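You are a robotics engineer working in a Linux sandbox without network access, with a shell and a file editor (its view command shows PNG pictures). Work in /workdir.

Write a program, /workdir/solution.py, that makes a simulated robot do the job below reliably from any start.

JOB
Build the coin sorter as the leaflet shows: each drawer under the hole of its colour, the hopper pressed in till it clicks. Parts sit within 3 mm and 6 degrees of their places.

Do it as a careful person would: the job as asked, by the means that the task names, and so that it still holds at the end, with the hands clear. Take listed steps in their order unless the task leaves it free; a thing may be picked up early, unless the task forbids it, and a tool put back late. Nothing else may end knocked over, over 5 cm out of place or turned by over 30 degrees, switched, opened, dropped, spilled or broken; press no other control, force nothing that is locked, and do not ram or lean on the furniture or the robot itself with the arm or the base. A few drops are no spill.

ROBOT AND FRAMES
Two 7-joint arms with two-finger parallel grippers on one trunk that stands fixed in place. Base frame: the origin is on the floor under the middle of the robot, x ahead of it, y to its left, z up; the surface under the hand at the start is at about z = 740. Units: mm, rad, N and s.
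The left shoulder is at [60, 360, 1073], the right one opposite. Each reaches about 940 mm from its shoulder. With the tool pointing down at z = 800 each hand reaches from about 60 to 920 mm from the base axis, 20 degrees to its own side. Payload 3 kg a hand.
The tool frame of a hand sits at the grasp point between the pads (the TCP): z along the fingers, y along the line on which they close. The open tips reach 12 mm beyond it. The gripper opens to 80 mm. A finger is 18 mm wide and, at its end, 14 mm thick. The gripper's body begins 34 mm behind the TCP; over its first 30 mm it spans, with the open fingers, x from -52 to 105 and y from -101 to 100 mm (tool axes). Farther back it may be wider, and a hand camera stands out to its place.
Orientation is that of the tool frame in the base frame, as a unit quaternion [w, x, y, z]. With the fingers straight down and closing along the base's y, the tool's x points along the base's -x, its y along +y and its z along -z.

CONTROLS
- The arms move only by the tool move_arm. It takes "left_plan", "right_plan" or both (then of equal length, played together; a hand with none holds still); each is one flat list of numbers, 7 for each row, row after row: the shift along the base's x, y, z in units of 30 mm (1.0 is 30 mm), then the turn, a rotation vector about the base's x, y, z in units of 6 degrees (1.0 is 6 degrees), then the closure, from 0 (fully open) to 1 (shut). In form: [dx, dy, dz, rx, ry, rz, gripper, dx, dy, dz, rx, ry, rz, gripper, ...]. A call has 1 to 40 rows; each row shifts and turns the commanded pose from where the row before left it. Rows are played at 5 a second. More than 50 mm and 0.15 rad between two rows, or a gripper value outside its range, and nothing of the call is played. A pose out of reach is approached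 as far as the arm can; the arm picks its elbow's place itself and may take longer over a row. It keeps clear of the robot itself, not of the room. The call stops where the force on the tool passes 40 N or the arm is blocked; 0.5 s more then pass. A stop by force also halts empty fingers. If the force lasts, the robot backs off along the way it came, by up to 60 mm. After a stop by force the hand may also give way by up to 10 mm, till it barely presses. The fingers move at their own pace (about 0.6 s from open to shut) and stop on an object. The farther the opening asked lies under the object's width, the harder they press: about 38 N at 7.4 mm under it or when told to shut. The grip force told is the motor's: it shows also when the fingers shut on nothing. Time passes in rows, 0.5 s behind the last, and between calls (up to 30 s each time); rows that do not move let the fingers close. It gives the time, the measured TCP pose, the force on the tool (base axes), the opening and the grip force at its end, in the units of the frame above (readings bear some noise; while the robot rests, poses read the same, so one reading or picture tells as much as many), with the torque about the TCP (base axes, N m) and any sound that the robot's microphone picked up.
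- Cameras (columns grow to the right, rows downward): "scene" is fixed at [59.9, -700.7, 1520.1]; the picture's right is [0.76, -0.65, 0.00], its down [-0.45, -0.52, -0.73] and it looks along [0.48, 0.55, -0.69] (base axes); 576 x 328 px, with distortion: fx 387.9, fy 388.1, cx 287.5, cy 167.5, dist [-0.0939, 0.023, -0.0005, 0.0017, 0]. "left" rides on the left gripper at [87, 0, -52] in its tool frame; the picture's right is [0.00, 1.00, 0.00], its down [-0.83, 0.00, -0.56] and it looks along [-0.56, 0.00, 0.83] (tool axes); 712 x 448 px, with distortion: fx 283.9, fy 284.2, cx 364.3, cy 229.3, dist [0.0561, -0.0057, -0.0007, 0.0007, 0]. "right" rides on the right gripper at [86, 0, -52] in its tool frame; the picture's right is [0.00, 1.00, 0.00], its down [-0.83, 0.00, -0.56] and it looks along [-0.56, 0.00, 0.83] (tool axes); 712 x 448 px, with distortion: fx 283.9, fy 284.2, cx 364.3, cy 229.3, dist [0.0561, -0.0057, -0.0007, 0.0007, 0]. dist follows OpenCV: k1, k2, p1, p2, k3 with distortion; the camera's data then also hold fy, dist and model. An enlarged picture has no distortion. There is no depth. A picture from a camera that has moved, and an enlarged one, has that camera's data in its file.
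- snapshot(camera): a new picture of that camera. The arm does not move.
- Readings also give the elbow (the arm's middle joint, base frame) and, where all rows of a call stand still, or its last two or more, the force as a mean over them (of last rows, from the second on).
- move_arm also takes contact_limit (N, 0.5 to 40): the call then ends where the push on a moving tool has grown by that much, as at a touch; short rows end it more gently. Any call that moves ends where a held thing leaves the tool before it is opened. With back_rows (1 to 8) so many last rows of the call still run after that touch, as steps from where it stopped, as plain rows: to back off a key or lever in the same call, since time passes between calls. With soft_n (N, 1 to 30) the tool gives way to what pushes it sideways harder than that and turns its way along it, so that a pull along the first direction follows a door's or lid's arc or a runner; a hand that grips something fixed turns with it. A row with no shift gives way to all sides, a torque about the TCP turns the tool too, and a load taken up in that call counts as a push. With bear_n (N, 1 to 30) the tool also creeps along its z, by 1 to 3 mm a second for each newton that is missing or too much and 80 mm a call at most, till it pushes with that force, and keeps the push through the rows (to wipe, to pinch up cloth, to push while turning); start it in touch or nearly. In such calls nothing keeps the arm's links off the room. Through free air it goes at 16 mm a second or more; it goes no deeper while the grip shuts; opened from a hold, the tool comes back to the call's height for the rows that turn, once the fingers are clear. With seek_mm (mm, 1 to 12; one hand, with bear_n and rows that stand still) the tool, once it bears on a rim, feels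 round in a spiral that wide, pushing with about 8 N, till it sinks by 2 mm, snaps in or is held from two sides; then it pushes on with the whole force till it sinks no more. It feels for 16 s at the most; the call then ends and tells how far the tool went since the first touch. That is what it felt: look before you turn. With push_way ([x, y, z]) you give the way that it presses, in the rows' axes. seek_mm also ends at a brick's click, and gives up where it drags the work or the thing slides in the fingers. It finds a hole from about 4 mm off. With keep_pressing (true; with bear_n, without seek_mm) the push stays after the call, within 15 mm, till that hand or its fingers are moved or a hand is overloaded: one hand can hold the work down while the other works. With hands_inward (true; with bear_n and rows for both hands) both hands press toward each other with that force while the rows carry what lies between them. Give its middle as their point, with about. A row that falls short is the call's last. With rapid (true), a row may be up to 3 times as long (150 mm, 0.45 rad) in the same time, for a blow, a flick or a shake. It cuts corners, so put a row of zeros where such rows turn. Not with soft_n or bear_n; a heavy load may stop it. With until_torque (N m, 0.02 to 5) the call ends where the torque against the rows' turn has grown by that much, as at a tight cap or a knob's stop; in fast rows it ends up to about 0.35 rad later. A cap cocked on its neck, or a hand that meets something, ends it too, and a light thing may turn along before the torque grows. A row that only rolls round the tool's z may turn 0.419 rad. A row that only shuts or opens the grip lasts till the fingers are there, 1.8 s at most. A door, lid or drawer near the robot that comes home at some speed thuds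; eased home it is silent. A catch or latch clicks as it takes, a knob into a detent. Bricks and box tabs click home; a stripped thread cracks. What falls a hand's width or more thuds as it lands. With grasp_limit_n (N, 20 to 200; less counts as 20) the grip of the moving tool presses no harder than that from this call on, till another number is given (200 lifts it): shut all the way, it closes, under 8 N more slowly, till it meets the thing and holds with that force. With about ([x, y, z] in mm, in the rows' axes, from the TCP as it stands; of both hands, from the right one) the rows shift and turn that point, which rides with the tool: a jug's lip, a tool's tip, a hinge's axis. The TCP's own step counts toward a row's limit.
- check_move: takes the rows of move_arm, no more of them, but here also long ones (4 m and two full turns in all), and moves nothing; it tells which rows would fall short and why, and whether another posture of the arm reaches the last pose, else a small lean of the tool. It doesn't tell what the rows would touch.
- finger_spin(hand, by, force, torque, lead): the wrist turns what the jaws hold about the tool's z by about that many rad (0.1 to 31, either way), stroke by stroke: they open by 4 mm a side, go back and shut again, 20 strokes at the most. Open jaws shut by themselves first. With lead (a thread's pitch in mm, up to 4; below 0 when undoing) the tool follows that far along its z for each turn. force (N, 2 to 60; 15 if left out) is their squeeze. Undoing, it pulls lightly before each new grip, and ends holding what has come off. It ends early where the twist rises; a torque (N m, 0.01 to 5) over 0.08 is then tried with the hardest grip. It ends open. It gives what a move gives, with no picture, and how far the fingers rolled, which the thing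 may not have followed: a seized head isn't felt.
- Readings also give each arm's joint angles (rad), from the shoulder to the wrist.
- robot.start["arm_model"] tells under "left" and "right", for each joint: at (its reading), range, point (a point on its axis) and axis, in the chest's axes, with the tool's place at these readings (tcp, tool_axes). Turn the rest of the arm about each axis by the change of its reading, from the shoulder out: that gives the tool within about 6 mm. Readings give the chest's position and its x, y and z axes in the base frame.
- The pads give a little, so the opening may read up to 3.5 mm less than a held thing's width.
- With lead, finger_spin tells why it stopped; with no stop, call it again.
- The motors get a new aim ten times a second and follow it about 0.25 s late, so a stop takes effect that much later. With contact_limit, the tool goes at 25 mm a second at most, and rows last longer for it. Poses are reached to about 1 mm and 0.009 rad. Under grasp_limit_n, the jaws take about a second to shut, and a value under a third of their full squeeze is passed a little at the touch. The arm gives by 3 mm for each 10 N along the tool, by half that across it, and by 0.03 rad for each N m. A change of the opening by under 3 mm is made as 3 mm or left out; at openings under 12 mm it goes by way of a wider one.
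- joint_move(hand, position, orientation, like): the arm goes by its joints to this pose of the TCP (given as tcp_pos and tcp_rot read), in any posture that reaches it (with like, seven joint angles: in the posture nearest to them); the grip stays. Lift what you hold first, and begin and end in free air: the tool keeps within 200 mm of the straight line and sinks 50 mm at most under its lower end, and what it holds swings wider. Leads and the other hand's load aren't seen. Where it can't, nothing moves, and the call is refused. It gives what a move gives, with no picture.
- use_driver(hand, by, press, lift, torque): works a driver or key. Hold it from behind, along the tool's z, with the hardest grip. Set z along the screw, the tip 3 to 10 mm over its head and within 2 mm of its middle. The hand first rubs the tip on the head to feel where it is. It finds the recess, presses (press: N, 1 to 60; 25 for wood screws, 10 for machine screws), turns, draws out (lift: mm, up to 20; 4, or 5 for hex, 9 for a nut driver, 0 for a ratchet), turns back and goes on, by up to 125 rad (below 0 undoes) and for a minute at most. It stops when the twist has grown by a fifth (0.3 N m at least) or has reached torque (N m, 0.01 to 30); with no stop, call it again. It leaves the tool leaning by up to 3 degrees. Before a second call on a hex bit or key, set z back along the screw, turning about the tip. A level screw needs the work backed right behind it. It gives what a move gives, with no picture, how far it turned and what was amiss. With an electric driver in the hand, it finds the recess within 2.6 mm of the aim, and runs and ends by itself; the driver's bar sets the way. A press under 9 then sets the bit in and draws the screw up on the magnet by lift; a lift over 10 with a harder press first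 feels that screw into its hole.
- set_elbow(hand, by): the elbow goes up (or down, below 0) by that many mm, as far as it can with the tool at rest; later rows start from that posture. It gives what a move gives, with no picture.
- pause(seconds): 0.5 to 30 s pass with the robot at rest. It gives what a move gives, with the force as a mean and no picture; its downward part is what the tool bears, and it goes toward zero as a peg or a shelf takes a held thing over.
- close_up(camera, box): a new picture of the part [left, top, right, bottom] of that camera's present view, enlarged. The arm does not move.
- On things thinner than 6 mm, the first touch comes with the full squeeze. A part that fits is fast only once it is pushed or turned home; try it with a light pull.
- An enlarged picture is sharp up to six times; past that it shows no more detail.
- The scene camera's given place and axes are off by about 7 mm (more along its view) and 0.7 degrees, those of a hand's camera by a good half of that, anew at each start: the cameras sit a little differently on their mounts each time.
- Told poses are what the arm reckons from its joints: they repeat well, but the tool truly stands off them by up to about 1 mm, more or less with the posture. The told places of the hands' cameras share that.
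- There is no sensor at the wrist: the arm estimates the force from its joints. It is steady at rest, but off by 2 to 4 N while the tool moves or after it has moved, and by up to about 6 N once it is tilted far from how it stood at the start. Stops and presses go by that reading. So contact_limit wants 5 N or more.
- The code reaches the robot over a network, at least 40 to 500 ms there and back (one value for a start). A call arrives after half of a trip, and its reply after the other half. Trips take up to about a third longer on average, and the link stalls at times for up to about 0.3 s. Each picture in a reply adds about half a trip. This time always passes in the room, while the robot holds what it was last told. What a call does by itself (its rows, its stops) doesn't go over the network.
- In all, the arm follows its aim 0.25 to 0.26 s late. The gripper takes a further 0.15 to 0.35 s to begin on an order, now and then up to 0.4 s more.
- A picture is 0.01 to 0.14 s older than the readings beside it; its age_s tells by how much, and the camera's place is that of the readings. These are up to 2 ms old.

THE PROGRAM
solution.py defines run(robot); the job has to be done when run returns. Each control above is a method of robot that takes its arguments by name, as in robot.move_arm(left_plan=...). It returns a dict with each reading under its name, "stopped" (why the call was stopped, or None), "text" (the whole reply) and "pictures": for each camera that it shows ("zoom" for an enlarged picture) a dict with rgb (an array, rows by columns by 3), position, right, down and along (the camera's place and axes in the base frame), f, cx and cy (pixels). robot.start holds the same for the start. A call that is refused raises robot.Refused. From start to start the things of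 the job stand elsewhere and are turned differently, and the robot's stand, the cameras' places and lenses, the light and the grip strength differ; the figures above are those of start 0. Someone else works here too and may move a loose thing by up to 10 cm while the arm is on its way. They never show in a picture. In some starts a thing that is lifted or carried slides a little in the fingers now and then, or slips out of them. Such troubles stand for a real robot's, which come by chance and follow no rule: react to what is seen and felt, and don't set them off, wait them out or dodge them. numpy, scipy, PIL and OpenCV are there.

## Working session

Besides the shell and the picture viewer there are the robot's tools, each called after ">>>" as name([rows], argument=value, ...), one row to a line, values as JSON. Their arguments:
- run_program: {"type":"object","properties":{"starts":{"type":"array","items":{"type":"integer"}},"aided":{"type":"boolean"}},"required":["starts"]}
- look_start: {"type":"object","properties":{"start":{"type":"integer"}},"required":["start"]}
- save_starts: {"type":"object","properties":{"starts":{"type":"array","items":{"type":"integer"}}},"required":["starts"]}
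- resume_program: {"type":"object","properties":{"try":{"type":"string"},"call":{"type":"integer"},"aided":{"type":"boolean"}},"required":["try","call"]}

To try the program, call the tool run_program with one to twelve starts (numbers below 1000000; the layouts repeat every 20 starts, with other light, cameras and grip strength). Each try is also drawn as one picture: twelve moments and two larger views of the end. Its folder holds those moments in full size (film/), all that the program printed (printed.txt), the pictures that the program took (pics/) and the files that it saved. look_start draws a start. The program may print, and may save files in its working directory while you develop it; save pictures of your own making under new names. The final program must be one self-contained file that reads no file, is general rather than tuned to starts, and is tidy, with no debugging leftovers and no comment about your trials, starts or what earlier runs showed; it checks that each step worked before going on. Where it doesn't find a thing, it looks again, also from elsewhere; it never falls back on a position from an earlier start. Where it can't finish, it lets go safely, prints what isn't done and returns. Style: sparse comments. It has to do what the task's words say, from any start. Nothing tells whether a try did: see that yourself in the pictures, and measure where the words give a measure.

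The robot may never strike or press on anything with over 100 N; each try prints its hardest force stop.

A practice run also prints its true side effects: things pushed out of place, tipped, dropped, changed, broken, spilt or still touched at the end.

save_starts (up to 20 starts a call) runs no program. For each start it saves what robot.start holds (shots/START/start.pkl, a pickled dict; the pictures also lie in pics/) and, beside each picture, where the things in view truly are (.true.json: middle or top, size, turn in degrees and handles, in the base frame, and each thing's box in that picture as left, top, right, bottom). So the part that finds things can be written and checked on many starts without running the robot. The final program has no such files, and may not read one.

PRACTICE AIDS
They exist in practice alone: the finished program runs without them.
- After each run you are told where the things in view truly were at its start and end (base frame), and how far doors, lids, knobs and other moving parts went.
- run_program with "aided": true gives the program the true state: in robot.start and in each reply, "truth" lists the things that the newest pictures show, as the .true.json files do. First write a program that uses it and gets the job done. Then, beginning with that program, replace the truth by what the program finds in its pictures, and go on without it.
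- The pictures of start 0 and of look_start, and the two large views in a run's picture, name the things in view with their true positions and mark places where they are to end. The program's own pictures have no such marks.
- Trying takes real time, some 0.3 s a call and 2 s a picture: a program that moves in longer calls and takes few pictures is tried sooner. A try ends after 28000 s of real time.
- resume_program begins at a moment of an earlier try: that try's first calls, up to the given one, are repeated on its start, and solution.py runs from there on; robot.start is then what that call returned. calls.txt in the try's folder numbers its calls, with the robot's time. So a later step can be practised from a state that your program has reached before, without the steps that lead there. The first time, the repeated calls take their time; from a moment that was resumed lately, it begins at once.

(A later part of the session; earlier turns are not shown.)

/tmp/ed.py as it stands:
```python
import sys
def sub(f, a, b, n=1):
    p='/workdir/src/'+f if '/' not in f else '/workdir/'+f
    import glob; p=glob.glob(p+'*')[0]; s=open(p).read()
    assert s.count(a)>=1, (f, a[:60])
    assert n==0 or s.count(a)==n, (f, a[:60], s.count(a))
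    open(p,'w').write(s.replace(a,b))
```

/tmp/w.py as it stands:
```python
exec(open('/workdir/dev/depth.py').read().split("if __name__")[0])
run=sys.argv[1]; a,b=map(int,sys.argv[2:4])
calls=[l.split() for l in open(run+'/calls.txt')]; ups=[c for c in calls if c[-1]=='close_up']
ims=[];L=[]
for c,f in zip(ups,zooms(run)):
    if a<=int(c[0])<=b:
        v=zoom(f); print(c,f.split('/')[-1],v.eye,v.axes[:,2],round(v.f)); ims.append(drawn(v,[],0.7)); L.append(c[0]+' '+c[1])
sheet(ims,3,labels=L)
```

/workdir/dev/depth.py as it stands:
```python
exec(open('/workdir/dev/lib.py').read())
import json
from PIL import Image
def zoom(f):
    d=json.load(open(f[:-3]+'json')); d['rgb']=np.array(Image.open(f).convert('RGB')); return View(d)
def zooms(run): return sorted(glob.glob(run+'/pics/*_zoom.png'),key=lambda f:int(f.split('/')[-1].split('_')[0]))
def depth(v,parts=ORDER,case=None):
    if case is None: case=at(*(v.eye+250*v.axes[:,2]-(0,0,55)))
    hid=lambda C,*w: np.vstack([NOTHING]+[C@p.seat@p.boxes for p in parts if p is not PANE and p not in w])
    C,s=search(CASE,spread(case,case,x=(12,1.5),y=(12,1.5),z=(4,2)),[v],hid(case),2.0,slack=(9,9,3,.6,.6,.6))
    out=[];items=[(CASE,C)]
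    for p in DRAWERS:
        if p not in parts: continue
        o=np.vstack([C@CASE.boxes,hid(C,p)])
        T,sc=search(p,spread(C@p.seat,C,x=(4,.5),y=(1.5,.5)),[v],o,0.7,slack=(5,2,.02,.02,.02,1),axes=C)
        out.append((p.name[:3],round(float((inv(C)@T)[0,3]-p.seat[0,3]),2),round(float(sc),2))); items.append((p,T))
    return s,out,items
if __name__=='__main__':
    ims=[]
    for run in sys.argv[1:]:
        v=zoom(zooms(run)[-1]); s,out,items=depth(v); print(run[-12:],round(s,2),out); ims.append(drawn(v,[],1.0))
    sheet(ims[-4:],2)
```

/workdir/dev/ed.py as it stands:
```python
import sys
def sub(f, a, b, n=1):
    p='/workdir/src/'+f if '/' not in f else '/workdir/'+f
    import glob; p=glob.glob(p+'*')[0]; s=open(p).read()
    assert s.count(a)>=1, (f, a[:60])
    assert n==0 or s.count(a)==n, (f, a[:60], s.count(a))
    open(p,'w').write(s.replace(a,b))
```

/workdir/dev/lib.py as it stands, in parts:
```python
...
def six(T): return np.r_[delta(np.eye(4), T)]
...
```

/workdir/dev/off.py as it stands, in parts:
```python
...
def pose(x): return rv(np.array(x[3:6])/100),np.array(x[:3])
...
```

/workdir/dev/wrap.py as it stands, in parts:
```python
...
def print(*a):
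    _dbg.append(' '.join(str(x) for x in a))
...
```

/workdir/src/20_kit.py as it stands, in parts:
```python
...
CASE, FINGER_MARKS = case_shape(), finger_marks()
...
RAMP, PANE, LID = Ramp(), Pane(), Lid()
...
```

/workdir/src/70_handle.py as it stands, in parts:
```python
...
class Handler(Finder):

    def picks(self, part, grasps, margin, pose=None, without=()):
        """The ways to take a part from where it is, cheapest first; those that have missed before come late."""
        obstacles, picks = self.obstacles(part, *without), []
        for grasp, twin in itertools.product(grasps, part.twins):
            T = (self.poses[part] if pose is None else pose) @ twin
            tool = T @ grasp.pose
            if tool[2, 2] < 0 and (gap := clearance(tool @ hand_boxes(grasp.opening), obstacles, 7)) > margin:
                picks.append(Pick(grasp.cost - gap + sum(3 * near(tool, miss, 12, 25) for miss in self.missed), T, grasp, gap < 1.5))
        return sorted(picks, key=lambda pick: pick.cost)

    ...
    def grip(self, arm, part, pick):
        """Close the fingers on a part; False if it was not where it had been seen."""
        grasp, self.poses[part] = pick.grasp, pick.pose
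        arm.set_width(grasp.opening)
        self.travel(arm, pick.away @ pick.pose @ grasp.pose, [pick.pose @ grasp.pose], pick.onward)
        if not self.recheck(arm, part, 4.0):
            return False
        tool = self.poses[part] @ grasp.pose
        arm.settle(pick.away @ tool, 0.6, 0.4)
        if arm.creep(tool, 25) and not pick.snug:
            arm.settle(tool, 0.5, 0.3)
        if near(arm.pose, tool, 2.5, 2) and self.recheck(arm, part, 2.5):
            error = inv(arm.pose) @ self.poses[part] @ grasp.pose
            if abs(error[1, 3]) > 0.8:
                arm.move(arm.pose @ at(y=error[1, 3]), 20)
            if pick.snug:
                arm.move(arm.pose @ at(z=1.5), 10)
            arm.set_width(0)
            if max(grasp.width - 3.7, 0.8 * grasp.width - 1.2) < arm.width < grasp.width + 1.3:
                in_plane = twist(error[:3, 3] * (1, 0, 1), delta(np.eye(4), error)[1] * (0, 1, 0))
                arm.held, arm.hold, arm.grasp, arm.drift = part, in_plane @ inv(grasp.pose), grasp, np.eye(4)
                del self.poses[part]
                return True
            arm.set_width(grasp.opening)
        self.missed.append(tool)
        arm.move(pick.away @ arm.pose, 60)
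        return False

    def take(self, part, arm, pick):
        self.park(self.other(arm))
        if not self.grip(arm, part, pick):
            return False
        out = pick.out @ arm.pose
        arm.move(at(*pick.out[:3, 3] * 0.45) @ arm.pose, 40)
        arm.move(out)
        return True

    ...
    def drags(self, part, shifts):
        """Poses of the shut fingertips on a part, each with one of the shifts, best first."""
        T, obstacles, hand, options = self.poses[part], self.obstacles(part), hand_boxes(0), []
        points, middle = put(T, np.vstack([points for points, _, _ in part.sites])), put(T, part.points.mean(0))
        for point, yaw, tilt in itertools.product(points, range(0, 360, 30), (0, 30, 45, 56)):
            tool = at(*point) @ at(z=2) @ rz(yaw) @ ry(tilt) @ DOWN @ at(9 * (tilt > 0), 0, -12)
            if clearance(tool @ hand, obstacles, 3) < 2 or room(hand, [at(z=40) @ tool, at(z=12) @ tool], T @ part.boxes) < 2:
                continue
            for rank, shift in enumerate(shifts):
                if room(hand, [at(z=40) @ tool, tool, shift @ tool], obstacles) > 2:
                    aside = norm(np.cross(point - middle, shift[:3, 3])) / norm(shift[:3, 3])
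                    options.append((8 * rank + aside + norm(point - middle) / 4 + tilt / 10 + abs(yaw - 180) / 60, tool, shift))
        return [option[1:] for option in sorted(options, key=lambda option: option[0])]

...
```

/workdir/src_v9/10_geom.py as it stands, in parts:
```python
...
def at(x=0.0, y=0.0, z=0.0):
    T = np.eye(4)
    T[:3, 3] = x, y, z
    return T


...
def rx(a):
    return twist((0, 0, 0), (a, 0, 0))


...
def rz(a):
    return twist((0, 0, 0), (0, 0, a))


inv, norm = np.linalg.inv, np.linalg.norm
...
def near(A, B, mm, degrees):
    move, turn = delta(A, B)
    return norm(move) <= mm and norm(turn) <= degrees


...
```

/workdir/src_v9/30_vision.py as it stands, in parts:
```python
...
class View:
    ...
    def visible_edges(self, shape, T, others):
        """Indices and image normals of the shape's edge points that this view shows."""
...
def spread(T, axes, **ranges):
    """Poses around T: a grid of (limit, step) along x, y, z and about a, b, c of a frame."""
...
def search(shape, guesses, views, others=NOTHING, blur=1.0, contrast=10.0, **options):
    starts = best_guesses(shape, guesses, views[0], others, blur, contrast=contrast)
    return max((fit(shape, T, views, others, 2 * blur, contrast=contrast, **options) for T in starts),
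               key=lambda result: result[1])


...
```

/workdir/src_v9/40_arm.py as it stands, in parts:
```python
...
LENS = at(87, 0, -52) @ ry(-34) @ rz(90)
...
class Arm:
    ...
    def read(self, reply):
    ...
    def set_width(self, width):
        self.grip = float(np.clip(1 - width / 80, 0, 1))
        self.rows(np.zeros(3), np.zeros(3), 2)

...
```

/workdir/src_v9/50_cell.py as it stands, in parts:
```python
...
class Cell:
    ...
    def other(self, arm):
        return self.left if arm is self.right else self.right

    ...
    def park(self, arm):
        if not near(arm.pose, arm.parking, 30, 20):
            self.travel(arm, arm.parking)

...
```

```bash
cd /workdir; python3 - <<'EOF'
exec(open('/workdir/dev/ed.py').read())
sub('70','''        grasp, self.poses[part] = pick.grasp, pick.pose
        arm.set_width(grasp.opening)
''','''        grasp, self.poses[part] = pick.grasp, pick.pose
        self.missed.append(pick.pose @ grasp.pose)
        arm.set_width(grasp.opening)
''')
sub('70','''                del self.poses[part]
                return True
            arm.set_width(grasp.opening)
        self.missed.append(tool)
''','''                del self.poses[part], self.missed[-1]
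                return True
            arm.set_width(grasp.opening)
''')
sub('70','''    def picks(self, part, grasps, margin, pose=None, without=()):
        """The ways to take a part from where it is, cheapest first; those that have missed before come late."""
''','''    def misses(self, tool):
        """How often the hand has been sent to this pose in vain."""
        return sum(near(tool, miss, 12, 25) for miss in self.missed)

    def picks(self, part, grasps, margin, pose=None, without=()):
        """The ways to take a part from where it is, cheapest first."""
''')
sub('70','sum(3 * near(tool, miss, 12, 25) for miss in self.missed)','3 * self.misses(tool)')
sub('70','''                    options.append((8 * rank + aside + norm(point - middle) / 4 + tilt / 10 + abs(yaw - 180) / 60, tool, shift))
''','''                    cost = aside + norm(point - middle) / 4 + tilt / 10 + abs(yaw - 180) / 60
                    options.append((8 * rank + 20 * self.misses(tool) + cost, tool, shift))
''')
sub('70','''                    self.park(self.other(arm))
                    arm.set_width(0)
''','''                    self.missed.append(tool)
                    self.park(self.other(arm))
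                    arm.set_width(0)
''')
EOF
cat runs/047_start324/printed.txt | head; python3 - <<'EOF'
import json,glob
calls=[l.split() for l in open('/workdir/runs/047_start324/calls.txt')]
print(len(calls))
EOF
ls runs/047_start324
```

```text
869
calls.txt
film
film.png
pics
printed.txt
solution.py
```

View /workdir/runs/047_start324/film.png

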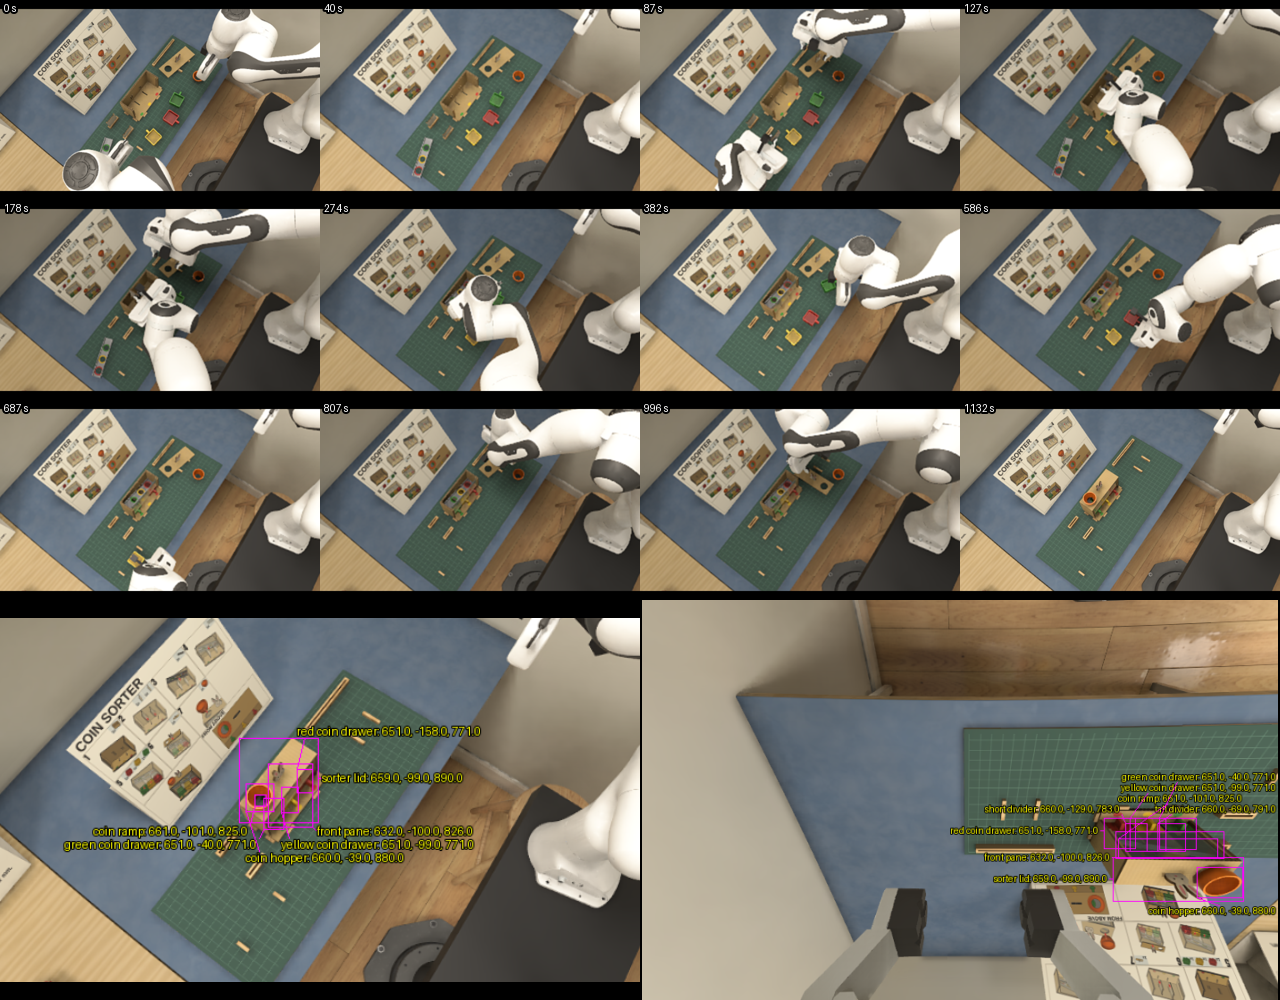

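```bash
cd /workdir; awk '$2>770 && $2<1050 && $4=="close_up"{print $1}' runs/047_start324/calls.txt | sed -n '1p;$p' | tr '\n' ' ' > /tmp/ab; sed -i 's/0.7)/0.45)/; s/sheet(ims,3/sheet(ims,5/' /tmp/w.py; python3 /tmp/w.py runs/047_start324 $(cat /tmp/ab) > /dev/null
```

```text
(no output)
```

View /workdir/m.png

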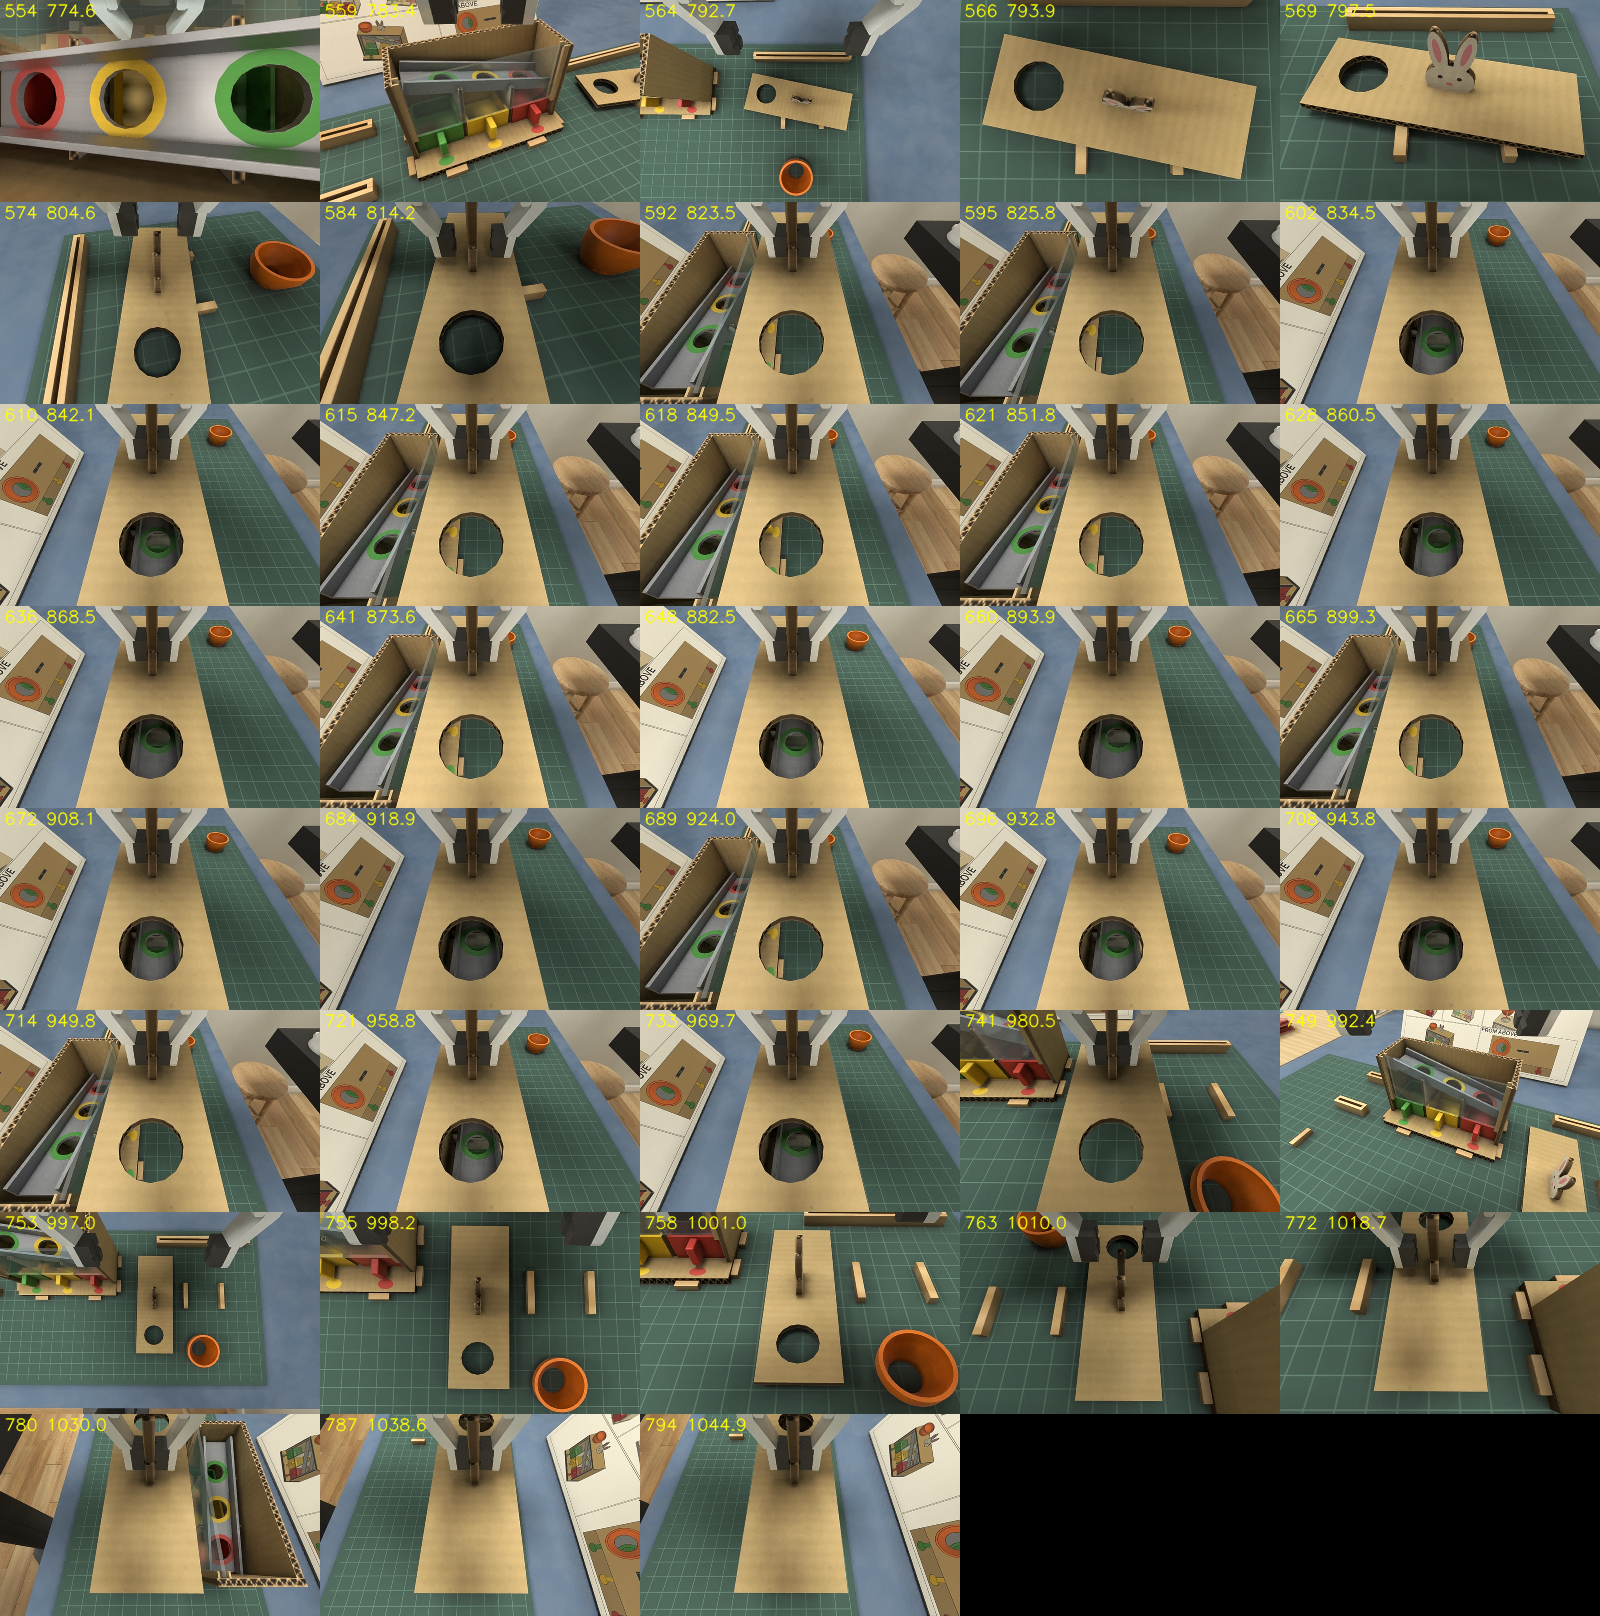

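```bash
cd /workdir; cat dev/depth.py | head -30; cat > /tmp/r.py <<'EOF'
exec(open('/workdir/dev/depth.py').read().split("if __name__")[0])
run='runs/047_start324'
calls=[l.split() for l in open(run+'/calls.txt')]; ups=[c for c in calls if c[-1]=='close_up']
case=at(647,-99,757.3); ims=[]
for c,f in zip(ups,zooms(run)):
    k=int(c[0])
    if 584<=k<=733 or 780<=k<=794:
        v=zoom(f); tool=v.pose@inv(LENS)
        g=LID.grasps[0] if k>=780 else LID.grasps[2]
        best=max((search(LID,spread(tool@inv(g.pose),tool,x=(12,2),y=(6,2),z=(12,3),b=(12,4)),[v],blur=2.0,slack=(10,)*6) for g in (LID.grasps[0],LID.grasps[2])),key=lambda r:r[1])
        T,s=best
        out=f'{k} tool {six(inv(case)@tool)} lid-in-tool {six(inv(tool)@T@rx(180)@rz(90 if k<780 else -90))} {s:.2f} lid-seat {six(inv(case@LID.seat)@T)}'
        if len(v.visible_edges(CASE,case,T@LID.boxes)[0])>40:
            C,sc=search(CASE,spread(case,case,x=(9,1.5),y=(9,1.5),z=(6,3)),[v],T@LID.boxes,blur=2.0); out+=f' case {six(inv(case)@C)} {sc:.2f}'
        print(out)
EOF
python3 /tmp/r.py
```

```text
exec(open('/workdir/dev/lib.py').read())
import json
from PIL import Image
def zoom(f):
    d=json.load(open(f[:-3]+'json')); d['rgb']=np.array(Image.open(f).convert('RGB')); return View(d)
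def zooms(run): return sorted(glob.glob(run+'/pics/*_zoom.png'),key=lambda f:int(f.split('/')[-1].split('_')[0]))
def depth(v,parts=ORDER,case=None):
    if case is None: case=at(*(v.eye+250*v.axes[:,2]-(0,0,55)))
    hid=lambda C,*w: np.vstack([NOTHING]+[C@p.seat@p.boxes for p in parts if p is not PANE and p not in w])
    C,s=search(CASE,spread(case,case,x=(12,1.5),y=(12,1.5),z=(4,2)),[v],hid(case),2.0,slack=(9,9,3,.6,.6,.6))
    out=[];items=[(CASE,C)]
    for p in DRAWERS:
        if p not in parts: continue
        o=np.vstack([C@CASE.boxes,hid(C,p)])
        T,sc=search(p,spread(C@p.seat,C,x=(4,.5),y=(1.5,.5)),[v],o,0.7,slack=(5,2,.02,.02,.02,1),axes=C)
        out.append((p.name[:3],round(float((inv(C)@T)[0,3]-p.seat[0,3]),2),round(float(sc),2))); items.append((p,T))
    return s,out,items
if __name__=='__main__':
    ims=[]
    for run in sys.argv[1:]:
        v=zoom(zooms(run)[-1]); s,out,items=depth(v); print(run[-12:],round(s,2),out); ims.append(drawn(v,[],1.0))
    sheet(ims[-4:],2)
584 tool [ -19.27 -259.94   28.15  139.17  113.71    0.03] lid-in-tool [   3.39    0.6    26.59    0.      0.04 -179.63] 0.84 lid-seat [ -29.41 -256.84 -106.14   -0.19   -0.19  -11.87]
592 tool [-73.33  -5.62 152.61 127.51 126.97  -0.23] lid-in-tool [   3.39    0.8    26.48    0.28   -0.09 -179.8 ] 0.89 lid-seat [-84.04  -2.3   18.43  -0.32   0.01  -0.45] case [ 1.67 -2.71  2.19 -0.9   0.71 -1.11] 0.59
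595 tool [ -71.26  -11.43  150.65 -126.91 -127.31   -0.29] lid-in-tool [   3.4     0.79   26.46    0.29   -0.08 -179.78] 0.90 lid-seat [-82.    -7.89  16.51   0.11  -0.01  -0.05] case [ 3.35 -6.51 -0.48 -0.8   1.85 -1.41] 0.66
602 tool [  16.81  -10.63  148.15 -127.41 -126.79   -0.25] lid-in-tool [   3.38    0.83   26.49    0.29   -0.07 -179.78] 0.90 lid-seat [ 6.13 -7.11 13.98  0.11  0.02 -0.5 ]
610 tool [  17.28  -10.86  141.4  -127.1  -126.95   -0.03] lid-in-tool [   3.24    0.95   26.49    0.74   -0.51 -179.77] 0.89 lid-seat [ 6.63 -7.49  7.22 -0.2  -0.09 -0.29]
615 tool [ -68.73  -10.49  150.29 -127.26 -127.14    0.17] lid-in-tool [   3.26    0.96   26.46    0.73   -0.54 -179.78] 0.89 lid-seat [-79.34  -7.24  16.13  -0.46  -0.18  -0.27] case [ 8.28 -6.52  1.01  0.33  0.55  0.06] 0.68
618 tool [ -66.12  -11.03  150.15 -127.3  -127.22   -0.62] lid-in-tool [   3.26    0.95   26.47    0.72   -0.49 -179.77] 0.90 lid-seat [-76.54  -7.63  16.01  -0.16  -0.58  -0.26] case [ 2.29  3.56  6.01  0.01  0.13 -0.19] 0.75
621 tool [ -68.1    -5.09  151.79 -127.25 -127.15    0.15] lid-in-tool [   3.25    0.94   26.47    0.72   -0.48 -179.77] 0.90 lid-seat [-78.73  -1.84  17.62  -0.45  -0.16  -0.28] case [ 5.59 -2.03  3.38  0.01  0.5  -0.16] 0.75
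628 tool [  17.34   -5.04  149.17 -127.82 -126.62   -0.5 ] lid-in-tool [   3.24    0.92   26.49    0.73   -0.39 -179.77] 0.91 lid-seat [ 6.87 -1.68 15.   -0.18 -0.41 -0.76]
636 tool [  16.88   -5.49  141.15 -127.21 -127.2    -0.36] lid-in-tool [   3.3     1.     26.39    0.64   -0.91 -179.67] 0.91 lid-seat [ 6.41 -2.08  7.07 -0.18 -0.66 -0.33]
641 tool [ -68.65   -5.3   152.46 -127.24 -127.06   -0.21] lid-in-tool [   3.27    1.04   26.45    0.65   -0.88 -179.77] 0.89 lid-seat [-79.12  -1.92  18.33  -0.2   -0.53  -0.31] case [ 3.86  2.29  5.06  0.06 -0.28 -0.16] 0.78
648 tool [ 15.2   -5.11 151.05 127.2  126.96  -0.06] lid-in-tool [   3.26    0.98   26.47    0.66   -0.63 -179.77] 0.91 lid-seat [ 4.77 -1.96 16.87 -0.65 -0.58 -0.34]
660 tool [  17.21   -5.01  141.29 -127.48 -126.76   -0.11] lid-in-tool [   3.26    1.14   26.45    0.63   -1.11 -179.67] 0.91 lid-seat [ 6.81 -1.66  7.15 -0.2  -0.6  -0.66]
665 tool [ -69.57   -5.45  152.78 -126.97 -127.56    0.16] lid-in-tool [   3.27    1.05   26.43    0.62   -0.94 -179.75] 0.90 lid-seat [-80.08  -2.2   18.65  -0.45  -0.51   0.02] case [ 8.54 -7.26  0.37 -0.21  0.78 -0.4 ] 0.71
672 tool [  15.99   -5.13  150.65 -127.61 -126.93    0.1 ] lid-in-tool [   3.26    0.99   26.44    0.64   -0.7  -179.77] 0.91 lid-seat [ 5.47 -1.89 16.51 -0.44 -0.39 -0.53]
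684 tool [  16.85   -5.92  141.37 -127.51 -126.91   -0.05] lid-in-tool [   3.32    1.12   26.41    0.42   -1.01 -179.73] 0.90 lid-seat [ 6.47 -2.56  7.26 -0.18 -0.6  -0.53]
689 tool [ -69.52   -5.06  153.07 -127.57 -126.83   -0.16] lid-in-tool [   3.34    1.05   26.4     0.43   -0.92 -179.76] 0.91 lid-seat [-79.95  -1.66  18.98  -0.12  -0.58  -0.57] case [ 5.3  -2.07  3.69  0.6   0.12  0.46] 0.76
696 tool [  17.72   -4.82  150.8  -126.96 -127.28    0.64] lid-in-tool [   3.31    0.98   26.43    0.43   -0.76 -179.77] 0.91 lid-seat [ 6.99 -1.57 16.66 -0.4  -0.04 -0.08]
708 tool [  16.61   -5.45  141.16 -127.39 -126.92   -0.09] lid-in-tool [   3.28    1.13   26.41    0.54   -1.14 -179.77] 0.91 lid-seat [ 6.22 -2.11  7.05 -0.18 -0.65 -0.44]
714 tool [ -69.1    -4.96  151.9  -127.53 -126.96    0.22] lid-in-tool [   3.29    1.03   26.38    0.54   -0.93 -179.77] 0.90 lid-seat [-79.62  -1.7   17.81  -0.41  -0.46  -0.48] case [ 6.5  -2.77  2.84  0.18  0.03 -0.04] 0.73
721 tool [  17.29   -4.98  150.87 -127.27 -126.82   -0.25] lid-in-tool [   3.27    0.99   26.41    0.55   -0.67 -179.78] 0.90 lid-seat [ 6.73 -1.55 16.78 -0.   -0.31 -0.42]
733 tool [  18.13   -4.66  141.03 -127.47 -127.06   -0.06] lid-in-tool [   3.34    1.     26.34    0.41   -1.01 -179.75] 0.91 lid-seat [ 7.64 -1.31  6.99 -0.22 -0.65 -0.43]
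780 tool [ -72.68   -4.04  152.73  120.54 -121.5    12.73] lid-in-tool [ -10.45    3.69   25.9    18.53    0.1  -178.83] 0.87 lid-seat [-87.77   0.86  17.52  -0.1   -0.21  -0.65] case [-1.93  1.1   1.01  0.09 -0.13 -0.32] 0.72
787 tool [  13.53   -3.73  150.64  120.54 -121.45   12.66] lid-in-tool [ -10.44    3.76   25.85   18.58    0.12 -178.81] 0.88 lid-seat [-1.66  1.17 15.49 -0.06 -0.16 -0.65]
794 tool [  12.81   -3.84  136.86  120.57 -121.5    12.17] lid-in-tool [ -10.46    3.73   25.84   18.47    0.09 -178.82] 0.86 lid-seat [-2.46  1.2   1.74  0.11  0.08 -0.68]
```

```bash
cd /workdir; cat src/30_vision.py; ls runs/*/log.pkl | tail -40 | tr '\n' ' '; cat dev/wrap.py | head -80
```

```text
# ---------------------------------------------------------------- seeing

class View:
    """An undistorted picture with the pose of its camera."""

    def __init__(self, picture, mount=np.eye(4), hands=NOTHING, gain=1.0):
        self.rgb = (picture["rgb"] * gain).astype(np.float32)
        self.f, self.centre = picture["f"], np.array([picture["cx"], picture["cy"]])
        self.size = np.array(self.rgb.shape[1::-1])
        self.told = at(*picture["position"])
        axes = np.array([picture["right"], picture["down"], picture["along"]]).T
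        self.told[:3, :3] = Rotation.from_matrix(axes).as_matrix()
        self.hands = hands
        self.place(self.told @ mount)

    def place(self, pose):
        self.pose, self.eye, self.axes = pose, pose[:3, 3], pose[:3, :3]

    def project(self, points):
        p = (points - self.eye) @ self.axes
        depth = np.maximum(p[..., 2], 1.0)
        return self.centre + self.f * p[..., :2] / depth[..., None], depth

    def on_level(self, pixels, z):
        rays = (pixels - self.centre) / self.f @ self.axes[:, :2].T + self.axes[:, 2]
        return self.eye + rays * (z - self.eye[2]) / np.minimum(rays[..., 2:], -1e-3)

    def covered(self, boxes):
        mask = np.zeros(self.rgb.shape[:2], np.uint8)
        for b in boxes:
            pixels, depth = self.project(put(b, CUBE))
            if depth.min() > 5:
                cv2.fillConvexPoly(mask, cv2.convexHull(pixels.round().astype(np.int32)), 1)
        return cv2.dilate(mask, None) > 0

    def under(self, image, points, poses):
        """The image's values at the points of a shape, for each of many poses."""
        pixels = self.project(points @ poses[:, :3, :3].swapaxes(1, 2) + poses[:, None, :3, 3])[0]
        pixels = pixels.round().astype(int).clip(0, self.size - 1)
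        return image[pixels[..., 1], pixels[..., 0]]

    def inside(self, pixels, border=4):
        return ((pixels > border) & (pixels < self.size - border)).all(-1)

    def sample(self, image, pixels):
        pixels = pixels.astype(np.float32)
        return cv2.remap(image, pixels[..., 0], pixels[..., 1], cv2.INTER_LINEAR, borderMode=cv2.BORDER_REPLICATE)

    def visible_edges(self, shape, T, others):
        """Indices and image normals of the shape's edge points that this view shows."""
        points = put(T, shape.points)
        pixels, depth = self.project(points)
        way = self.project(points + shape.ways @ T[:3, :3].T)[0] - pixels
        length = norm(way, axis=1)
        i = np.nonzero(self.inside(pixels) & (length > 0.25 * self.f / depth))[0]
        i = i[in_sight(points[i], self.eye, np.vstack([T @ shape.boxes, others]))]
        i = i[in_sight(points[i], self.eye, self.hands, skin=-1.0)]
        return i, way[i, ::-1] * (-1, 1) / length[i, None]

    def edge_candidates(self, pixels, normals, reach, length=3.0):
        """Offsets and strengths of the three best edges across each point, averaged along the edge."""
        step = max(0.5, reach / 14)
        image = cv2.GaussianBlur(self.rgb, (0, 0), max(0.8, step))
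        offsets = np.arange(-np.ceil(reach / step) - 2, np.ceil(reach / step) + 3) * step
        grid = pixels[:, None] + offsets[:, None] * normals[:, None]
        along = normals[:, None, ::-1] * (-1, 1)
        profile = np.mean([self.sample(image, grid + k * along) for k in np.linspace(-length, length, 7)], 0)
        slope = norm(profile[:, 2:] - profile[:, :-2], axis=2)
        a, b, c = slope[:, :-2], slope[:, 1:-1], slope[:, 2:]
        peaks = np.where((b >= a) & (b > c), b, 0)
        places = offsets[2:-2] + step * (0.5 * (a - c) / np.minimum(a - 2 * b + c, -1e-6)).clip(-1, 1)
        best = np.argsort(-peaks, axis=1)[:, :3]
        return np.take_along_axis(places, best, 1), np.take_along_axis(peaks, best, 1)


def fit(shape, T, views, others=NOTHING, reach=3.0, slack=(20, 20, 20, 20, 20, 20), axes=np.eye(4), contrast=10.0):
    """Pull a shape onto the edges in the views; slack (in axes) says how far it may go.

    Returns the pose and the share of its visible edge points that lie on an edge.
    """
    start, pivot = T, shape.points.mean(0)
    stiff = np.kron(np.eye(2), axes[:3, :3].T) / np.array(slack, float)[:, None]
    stiff = stiff.T @ stiff
    reaches = [reach * 0.55 ** k for k in range(8) if reach * 0.55 ** k > 0.7] + [0.6, 0.6]
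    for mm in reaches:
        found = []
        for view in views:
            i, normals = view.visible_edges(shape, T, others)
            if len(i):
                pixels, depth = view.project(put(T, shape.points[i]))
                scale = view.f / np.median(depth)
                span = max(2.0, mm * scale)
                offsets, strength = view.edge_candidates(pixels, normals, span, max(3.0, 2 * scale))
                trust = (strength / contrast - 0.15).clip(0, 1) * (1 + strength / contrast) ** 0.15
                found.append((view, i, normals, (pixels * normals).sum(1)[:, None] + offsets, trust, span, scale))
        if sum(len(f[1]) for f in found) < 12:
            return start, 0.0
        for soften in (1.0, 0.7, 0.5, 0.35, 0.25):
            middle = put(T, pivot)
            moved = np.r_[middle - put(start, pivot), delta(start, T)[1]]
            H, g, hits = stiff.copy(), stiff @ moved, []
            for view, i, normals, places, trust, span, scale in found:
                points = put(T, shape.points[i])
                pixels, depth = view.project(points)
                errors = (pixels * normals).sum(1)[:, None] - places
                weights = trust / (1 + (errors / max(0.8, soften * span)) ** 2) ** 2
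                pick = np.arange(len(i)), weights.argmax(1)
                pull = np.c_[view.f * normals, -((pixels - view.centre) * normals).sum(1)] @ view.axes.T
                pull /= depth[:, None]
                J = np.c_[pull, np.radians(np.cross(points - middle, pull))]
                w = weights[pick] / (0.5 + (0.3 * scale) ** 2)
                H, g = H + J.T @ (J * w[:, None]), g + J.T @ (w * errors[pick])
                hits.append((trust * (np.abs(errors) < max(0.9, 0.35 * scale))).max(1).clip(0, 0.5) * 2)
            step = -np.linalg.solve(H, g)
            T = nudged(T, step[:3], step[3:], middle)
    return T, np.concatenate(hits).mean()


def best_guesses(shape, guesses, view, others=NOTHING, blur=1.0, count=3, contrast=10.0):
    """The few distinct poses among many whose edges lie best on those of the view."""
    i, normals = view.visible_edges(shape, guesses[len(guesses) // 2], others)
    if len(i) < 12:
        return [guesses[len(guesses) // 2]]
    keep = slice(None, None, len(i) // 160 + 1)
    points, normals = shape.points[i[keep]], normals[keep]
    scale = view.f / view.project(guesses[0][:3, 3])[1]
    image = cv2.GaussianBlur(view.rgb, (0, 0), 1.0)
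    gx, gy = cv2.Sobel(image, -1, 1, 0) / 8, cv2.Sobel(image, -1, 0, 1) / 8
    bins = np.round(np.arctan2(normals[:, 1], normals[:, 0]) * 12 / np.pi).astype(int) % 12
    pixels = view.project(points @ guesses[:, :3, :3].swapaxes(1, 2) + guesses[:, None, :3, 3])[0]
    pixels = pixels.round().astype(int).clip(0, view.size - 1)
    score = np.zeros(len(guesses))
    for k in set(bins):
        c, s = np.cos(k * np.pi / 12), np.sin(k * np.pi / 12)
        edge = ((norm(gx * c + gy * s, axis=2) - norm(gy * c - gx * s, axis=2)) / contrast).clip(0, 1)
        edge = cv2.GaussianBlur(edge.astype(np.float32), (0, 0), max(0.8, 0.6 * blur * scale))
        score += edge[pixels[:, bins == k, 1], pixels[:, bins == k, 0]].sum(1)
    return distinct(guesses, score, count, 2.5 * blur, 3 * blur)


def spread(T, axes, **ranges):
    """Poses around T: a grid of (limit, step) along x, y, z and about a, b, c of a frame."""
    grids = [np.arange(-ranges[k][0], ranges[k][0] + 1e-6, ranges[k][1]) if k in ranges else [0.0] for k in "xyzabc"]
    grid = np.array(list(itertools.product(*grids)))
    moves = np.tile(np.eye(4), (len(grid), 1, 1))
    moves[:, :3, 3] = grid[:, :3]
    moves[:, :3, :3] = Rotation.from_rotvec(grid[:, 3:], degrees=True).as_matrix()
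    return axes @ moves @ inv(axes) @ T


def search(shape, guesses, views, others=NOTHING, blur=1.0, contrast=10.0, **options):
    starts = best_guesses(shape, guesses, views[0], others, blur, contrast=contrast)
    return max((fit(shape, T, views, others, 2 * blur, contrast=contrast, **options) for T in starts),
               key=lambda result: result[1])


def tints(rgb):
    """Masks of the kit's colours in a white-balanced picture; pale is paler than usual for its hue."""
    h, s, v = cv2.split(cv2.cvtColor(cv2.GaussianBlur(rgb, (0, 0), 0.7) / 255, cv2.COLOR_RGB2HSV))
    usual = np.full_like(s, 0.3)
    for low, high in ((10, 60), (120, 185), (195, 240)):
        ground = (h > low) & (h < high)
        usual[ground] = np.median(np.r_[s[ground & (s > 0.2)], 0.3])
    return {"pale": ((0.91 - cv2.medianBlur(s / usual, 5)) / 0.24).clip(0, 1),
            "green": (h > 80) & (h < 135) & (s > 0.33),
            "yellow": (h > 39) & (h < 66) & (s > 0.54),
            "red": ((h < 12) | (h > 335)) & (s > 0.4),
            "orange": (h > 13) & (h < 36) & (s > 0.6),
            "card": (h > 26) & (h < 55) & (s > 0.22) & (s < 0.58) & (v > 0.25),
            "grey": (s < 0.13) & (v > 0.22)}


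def paint_maps(view, hiders):
    """For each colour +1 where it is, -1 where it is not and 0 where the view is blocked."""
    free = np.float32(~view.covered(np.vstack([hiders, view.hands])))
    free[[0, -1]] = free[:, [0, -1]] = 0
    maps = {colour: cv2.GaussianBlur(mask * np.float32(2) - 1, (0, 0), 1.0) * free
            for colour, mask in tints(view.rgb).items()}
    return {**maps, "free": free}


def paint_score(part, poses, view, maps):
    score = sum(weight * view.under(maps[colour], points, poses).mean(1) for points, colour, weight in part.paint)
    return score / sum(abs(weight) for _, _, weight in part.paint)


def distinct(poses, scores, count, mm, degrees):
    chosen = []
    for k in np.argsort(-scores)[:400]:
        if len(chosen) < count and not any(near(poses[k], T, mm, degrees) for T in chosen):
            chosen.append(poses[k])
    return chosen


def detect(part, view, maps, case, hiders):
    """The pose in which a loose part best explains the view, and how well it does."""
    points, colour, _ = part.paint[0]
    places = put(case, grid(range(-280, 150, 5), range(-480, 481, 5), MAT + part.lying))
    pixels = view.project(places + (0, 0, points[0, 2]))[0]
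    span = round(50 * view.f / (view.eye[2] - places[0, 2]))
    plenty = cv2.blur(maps[colour].clip(0), (span, span))
    places = places[view.inside(pixels) & (view.sample(plenty, pixels[None])[0] > 0.2)]
    if not len(places):
        return None, 0.0
    turns = [0] if part.round else range(0, 360, 8)
    poses = np.repeat([rz(turn) for turn in turns], len(places), 0)
    poses[:, :3, 3] = np.tile(places, (len(turns), 1))
    results = []
    for T in distinct(poses, paint_score(part, poses, view, maps), 4, 15, 30):
        around = spread(T, T, x=(6, 1.5), y=(6, 1.5), c=(6, 2))
        T = around[paint_score(part, around, view, maps).argmax()]
        if paint_score(part, T[None], view, maps)[0] > 0.3:
            T, score = search(part, spread(T, T @ at(z=10), x=(3, 1.5), y=(4.5, 1.5), z=(8, 4), a=(16, 8), b=(10, 5)),
                              [view], hiders, 1.5, slack=(10, 10, 5, 6, 6, 6))
            results.append((T, (score + paint_score(part, T[None], view, maps)[0]) / 2))
    return max(results, key=lambda result: result[1], default=(None, 0.0))


def silhouettes(part, views, maps, places, count=8):
    """Poses of any tilt, near the places, whose outline best covers the part's colour in all views."""
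    rng = np.random.default_rng(0)
    volumes = np.abs(np.linalg.det(part.boxes))
    picked = part.boxes[rng.choice(len(volumes), 160, p=volumes / volumes.sum())]
    points = (picked[:, :3, :3] @ rng.uniform(-1, 1, (160, 3, 1)))[..., 0] + picked[:, :3, 3]
    middle, breadth = points.mean(0), inv(np.cov(points.T))
    breadth /= np.linalg.eigvalsh(breadth).max()

    def merit(poses):
        total = 0
        for view, image in zip(views, maps):
            sight = ((view.eye - poses[:, None, :3, 3]) @ poses[:, :3, :3])[:, 0]
            area = np.sqrt(((sight @ breadth) * sight).sum(1)) / norm(sight, axis=1)
            total = total + area * view.under(image, points - middle, poses).mean(1)
        lowest = (poses[:, 2, :3] @ (points - middle).T).min(1) + poses[:, 2, 3]
        return total / len(views) - np.abs(lowest - lowest.clip(places[:, 2].min() - 7, places[:, 2].max())) / 50

    plenty = sum(view.under(cv2.blur(image, (21, 21)), places, np.eye(4)[None])[0] for view, image in zip(views, maps))
    poses = np.tile(np.eye(4), (12000, 1, 1))
    poses[:, :3, 3] = rng.choice(places[np.argsort(-plenty)[:400]], len(poses))
    poses[:, :3, :3] = Rotation.from_quat(rng.normal(size=(len(poses), 4))).as_matrix()
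    poses = np.array(distinct(poses, merit(poses), 48, 20, 30))
    for stride in np.geomspace(10, 1, 20):
        tries = np.repeat(poses, 40, 0)
        steps = rng.normal(0, stride, (len(tries), 6)) * (np.arange(len(tries)) % 40 > 0)[:, None]
        tries[:, :3, 3] += 0.7 * steps[:, :3]
        tries[:, :3, :3] = Rotation.from_rotvec(steps[:, 3:], degrees=True).as_matrix() @ tries[:, :3, :3]
        poses = tries[merit(tries).reshape(-1, 40).argmax(1) + 40 * np.arange(len(poses))]
    return [T @ at(*-middle) for T in distinct(poses, merit(poses), count, 6, 10)]


def upright_guesses(part, T, views, others):
    """Poses of a sheet that stands in the slot of pose T, but raised, slid or turned in its plane."""
    middle = T @ at(*part.points.mean(0))
    view = max(views, key=lambda view: abs(put(inv(middle), view.eye)[1]))
    return [best_guesses(part, spread(middle @ at(z=12) @ ry(turn) @ inv(middle) @ T, middle @ at(z=12),
                                      x=(16, 2), z=(16, 2), b=(10, 2)), view, others, 2.0, 1, part.contrast)[0]
            for turn in range(0, 360, 20)]


def find_dots(view, level):
    """A rough pose of the case from the three coloured dots on its apron."""
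    spots, masks = [], tints(view.rgb)
    for colour in BAYS:
        _, _, stats, centres = cv2.connectedComponentsWithStats(masks[colour].astype(np.uint8))
        places = [view.on_level(c, level) for c in centres[1:]]
        spots.append([p for p, area in zip(places, stats[1:, 4]) if 50 < area * (norm(p - view.eye) / view.f) ** 2 < 400])
    for green, yellow, red in itertools.product(*spots):
        row = green - red
        if abs(norm(row) - 2 * BAYS["green"]) < 9 and norm(green + red - 2 * yellow) < 8:
            yield at(*(green + red) / 2) @ rz(np.degrees(np.arctan2(-row[0], row[1]))) @ at(-DOTS_X)


runs/031_start66/log.pkl runs/031_start69/log.pkl runs/032_start102/log.pkl runs/032_start104/log.pkl runs/032_start105/log.pkl runs/032_start108/log.pkl runs/032_start110/log.pkl runs/032_start111/log.pkl runs/033_start112/log.pkl runs/033_start117/log.pkl runs/034_start121/log.pkl runs/034_start127/log.pkl runs/034_start129/log.pkl runs/034_start131/log.pkl runs/034_start134/log.pkl runs/034_start138/log.pkl runs/035_start140/log.pkl runs/035_start142/log.pkl runs/035_start145/log.pkl runs/035_start146/log.pkl runs/036_start162/log.pkl runs/036_start165/log.pkl runs/036_start167/log.pkl runs/037_start181/log.pkl runs/037_start183/log.pkl runs/037_start189/log.pkl runs/037_start196/log.pkl runs/041_start201/log.pkl runs/041_start203/log.pkl runs/041_start205/log.pkl runs/041_start209/log.pkl runs/041_start213/log.pkl runs/042_start221/log.pkl runs/042_start223/log.pkl runs/042_start229/log.pkl runs/042_start236/log.pkl runs/043_start242/log.pkl runs/043_start247/log.pkl runs/043_start252/log.pkl runs/043_start258/log.pkl 
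# ---- development only
import pickle, time, traceback
np.set_printoptions(suppress=True, linewidth=170, precision=2)
LOG = dict(views=[], fits=[])
def six(T): return np.r_[delta(np.eye(4), T)]
_look, _fit = Arm.look, fit
def _dev_look(self, points=None, frame=None):
    v = _look(self, points, frame); v.number = len(LOG['views'])
    LOG['views'].append(dict(arm=self.name, tool=self.pose, width=self.width, gain=self.gain, mount=self.mount, hands=v.hands, told=v.told, f=v.f, centre=v.centre, time=self.reply['time']))
    return v
Arm.look = _dev_look
def fit(shape, T, views, others=NOTHING, *a, **k):
    out = _fit(shape, T, views, others, *a, **k)
    LOG['fits'].append(dict(name=getattr(shape, 'name', 'case' if shape is CASE else 'marks'), start=T, T=out[0], score=out[1], views=[(v.number, v.pose) for v in views], others=others, a=a, k=k))
    return out
def save_log():
    pickle.dump(LOG, open('log.pkl', 'wb'))
def true_things(arm):
    return {t['name']: t for t in (arm.reply.get('truth') or [])}
_jump = Arm.jump
def _dev_jump(self, T, q):
    try:
        return _jump(self, T, q)
    except self.robot.Refused as e:
        print('REFUSED', self.name, self.pose[:3, 3], T[:3, 3], self.joints, q, str(e)[:300]); raise
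Arm.jump = _dev_jump
def _traced(cls, name, after):
    f = getattr(cls, name)
    def g(self, *a, **k):
        out = f(self, *a, **k); after(self, out, *a, **k); return out
    setattr(cls, name, g)
def _t(arm): return 't%.0f' % arm.reply['time']
_traced(Finder, 'find_hold', lambda s, out, arm, w, d: print(_t(arm), ' gauge', arm.held.name, len(w), 'off', np.r_[delta(arm.held.seat, inv(s.case) @ arm.held_pose())].round(1), 'dr', delta(arm.pose, arm.drift @ arm.pose)[0].round(1), 'hold', six(arm.hold @ arm.grasp.pose).round(1)[[0, 2, 4]], 'sc', round(out, 2), 'v', len(LOG['views']) - 1))
_traced(Builder, 'inspect', lambda s, out, arm, part: print(_t(arm), 'INSPECT', part.name, out, round(LOG['fits'][-1]['score'], 2), np.r_[delta(part.seat, inv(s.case) @ LOG['fits'][-1]['T'])].round(1), 'v', len(LOG['views']) - 1))
_traced(Handler, 'lay_down', lambda s, out, arm, T: print(_t(arm), 'LAID', six(inv(s.case) @ T).round(0)))
_traced(Finder, 'recheck', lambda s, out, arm, part, r: print(_t(arm), ' recheck', part.name, out, round(max(f['score'] for f in LOG['fits'][-3:]), 2), 'v', len(LOG['views']) - 1))
_traced(Handler, 'grip', lambda s, out, arm, part, p: print(_t(arm), 'grip', part.name, arm.name, out, arm.width, six(p.grasp.pose @ inv(DOWN)).round(0), p.away[:3, 3].round(0), '' if p.out is None else p.out[:3, 3].round(0), 'snug' * bool(p.snug)))
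_traced(Finder, 'locate', lambda s, out, part: print('located', part.name, six(inv(s.case) @ s.poses[part]).round(1), round(max(f['score'] for f in LOG['fits'][-3:]), 2), 'v', len(LOG['views']) - 1))
_read = Arm.read
def _dev_read(self, reply):
    snd = {k: v for k, v in reply.items() if 'sound' in k or 'hear' in k}
    if reply['stopped'] or snd:
        print('t%.0f' % reply['time'], '  !', self.name, str(reply['stopped'])[:110], snd or '', np.array(reply[self.name + '_ft_force']), np.array(reply[self.name + '_tcp_pos']))
    return _read(self, reply)
Arm.read = _dev_read
import builtins
_dbg = []
_say = print
def print(*a):
    _dbg.append(' '.join(str(x) for x in a))
def save_log():
    pickle.dump(LOG, open('log.pkl', 'wb'))
    open('dbg.txt', 'w').write('\n'.join(_dbg) + '\n')
for _p in (TALL, SHORT, PANE): _p.stand.name = _p.name + ' stand'

def checkpoint(c, tag):
    c.left.rest()
    st = c.robot.start
    LOG.setdefault('cp', {})[tag] = dict(time=c.left.reply['time'], case=c.case, poses={p.name: T for p, T in c.poses.items()}, seated=[p.name for p in c.seated],
        arms={a.name: (a.mount, a.gain) for a in (c.left, c.right)}, model=st['arm_model'],
        pics={k: dict(v, rgb=np.zeros((448, 712, 0))) for k, v in st['pictures'].items()})
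def restored(robot, cls):
    if 'CP' not in globals():
        c = cls(robot); c.prepare(); checkpoint(c, 'prepared'); return c
    robot.start = {**robot.start, 'arm_model': CP['model'], 'pictures': CP['pics']}
    c = cls(robot); P = {p.name: p for p in (TALL, SHORT, PANE, *LOOSE)}
    c.case, c.poses, c.seated = CP['case'], {P[k]: T for k, T in CP['poses'].items()}, [P[k] for k in CP['seated']]
    for a in (c.left, c.right): a.mount, a.gain = CP['arms'][a.name]
    return c
HOPPER.landmark.name = 'landmark'
_fh = Finder.find_hold
def _dev_fh(self, arm, views, doubt):
    h = arm.hold; out = _fh(self, arm, views, doubt)
    if not near(h @ arm.grasp.pose, arm.hold @ arm.grasp.pose, 2.5, 2): print(_t(arm), 'SLID', arm.held.name, six(arm.hold @ inv(h)).round(1)[[0, 2, 4]], round(out, 2), 'v', len(LOG['views']) - 1)
    return out
Finder.find_hold = _dev_fh
_traced(Handler, 'hand_over', lambda s, out, arm, p: print(_t(arm), 'HANDOVER from', arm.name, out))
def snaps(c, point, tag):
    for a in (c.left, c.right): a.held = None
```

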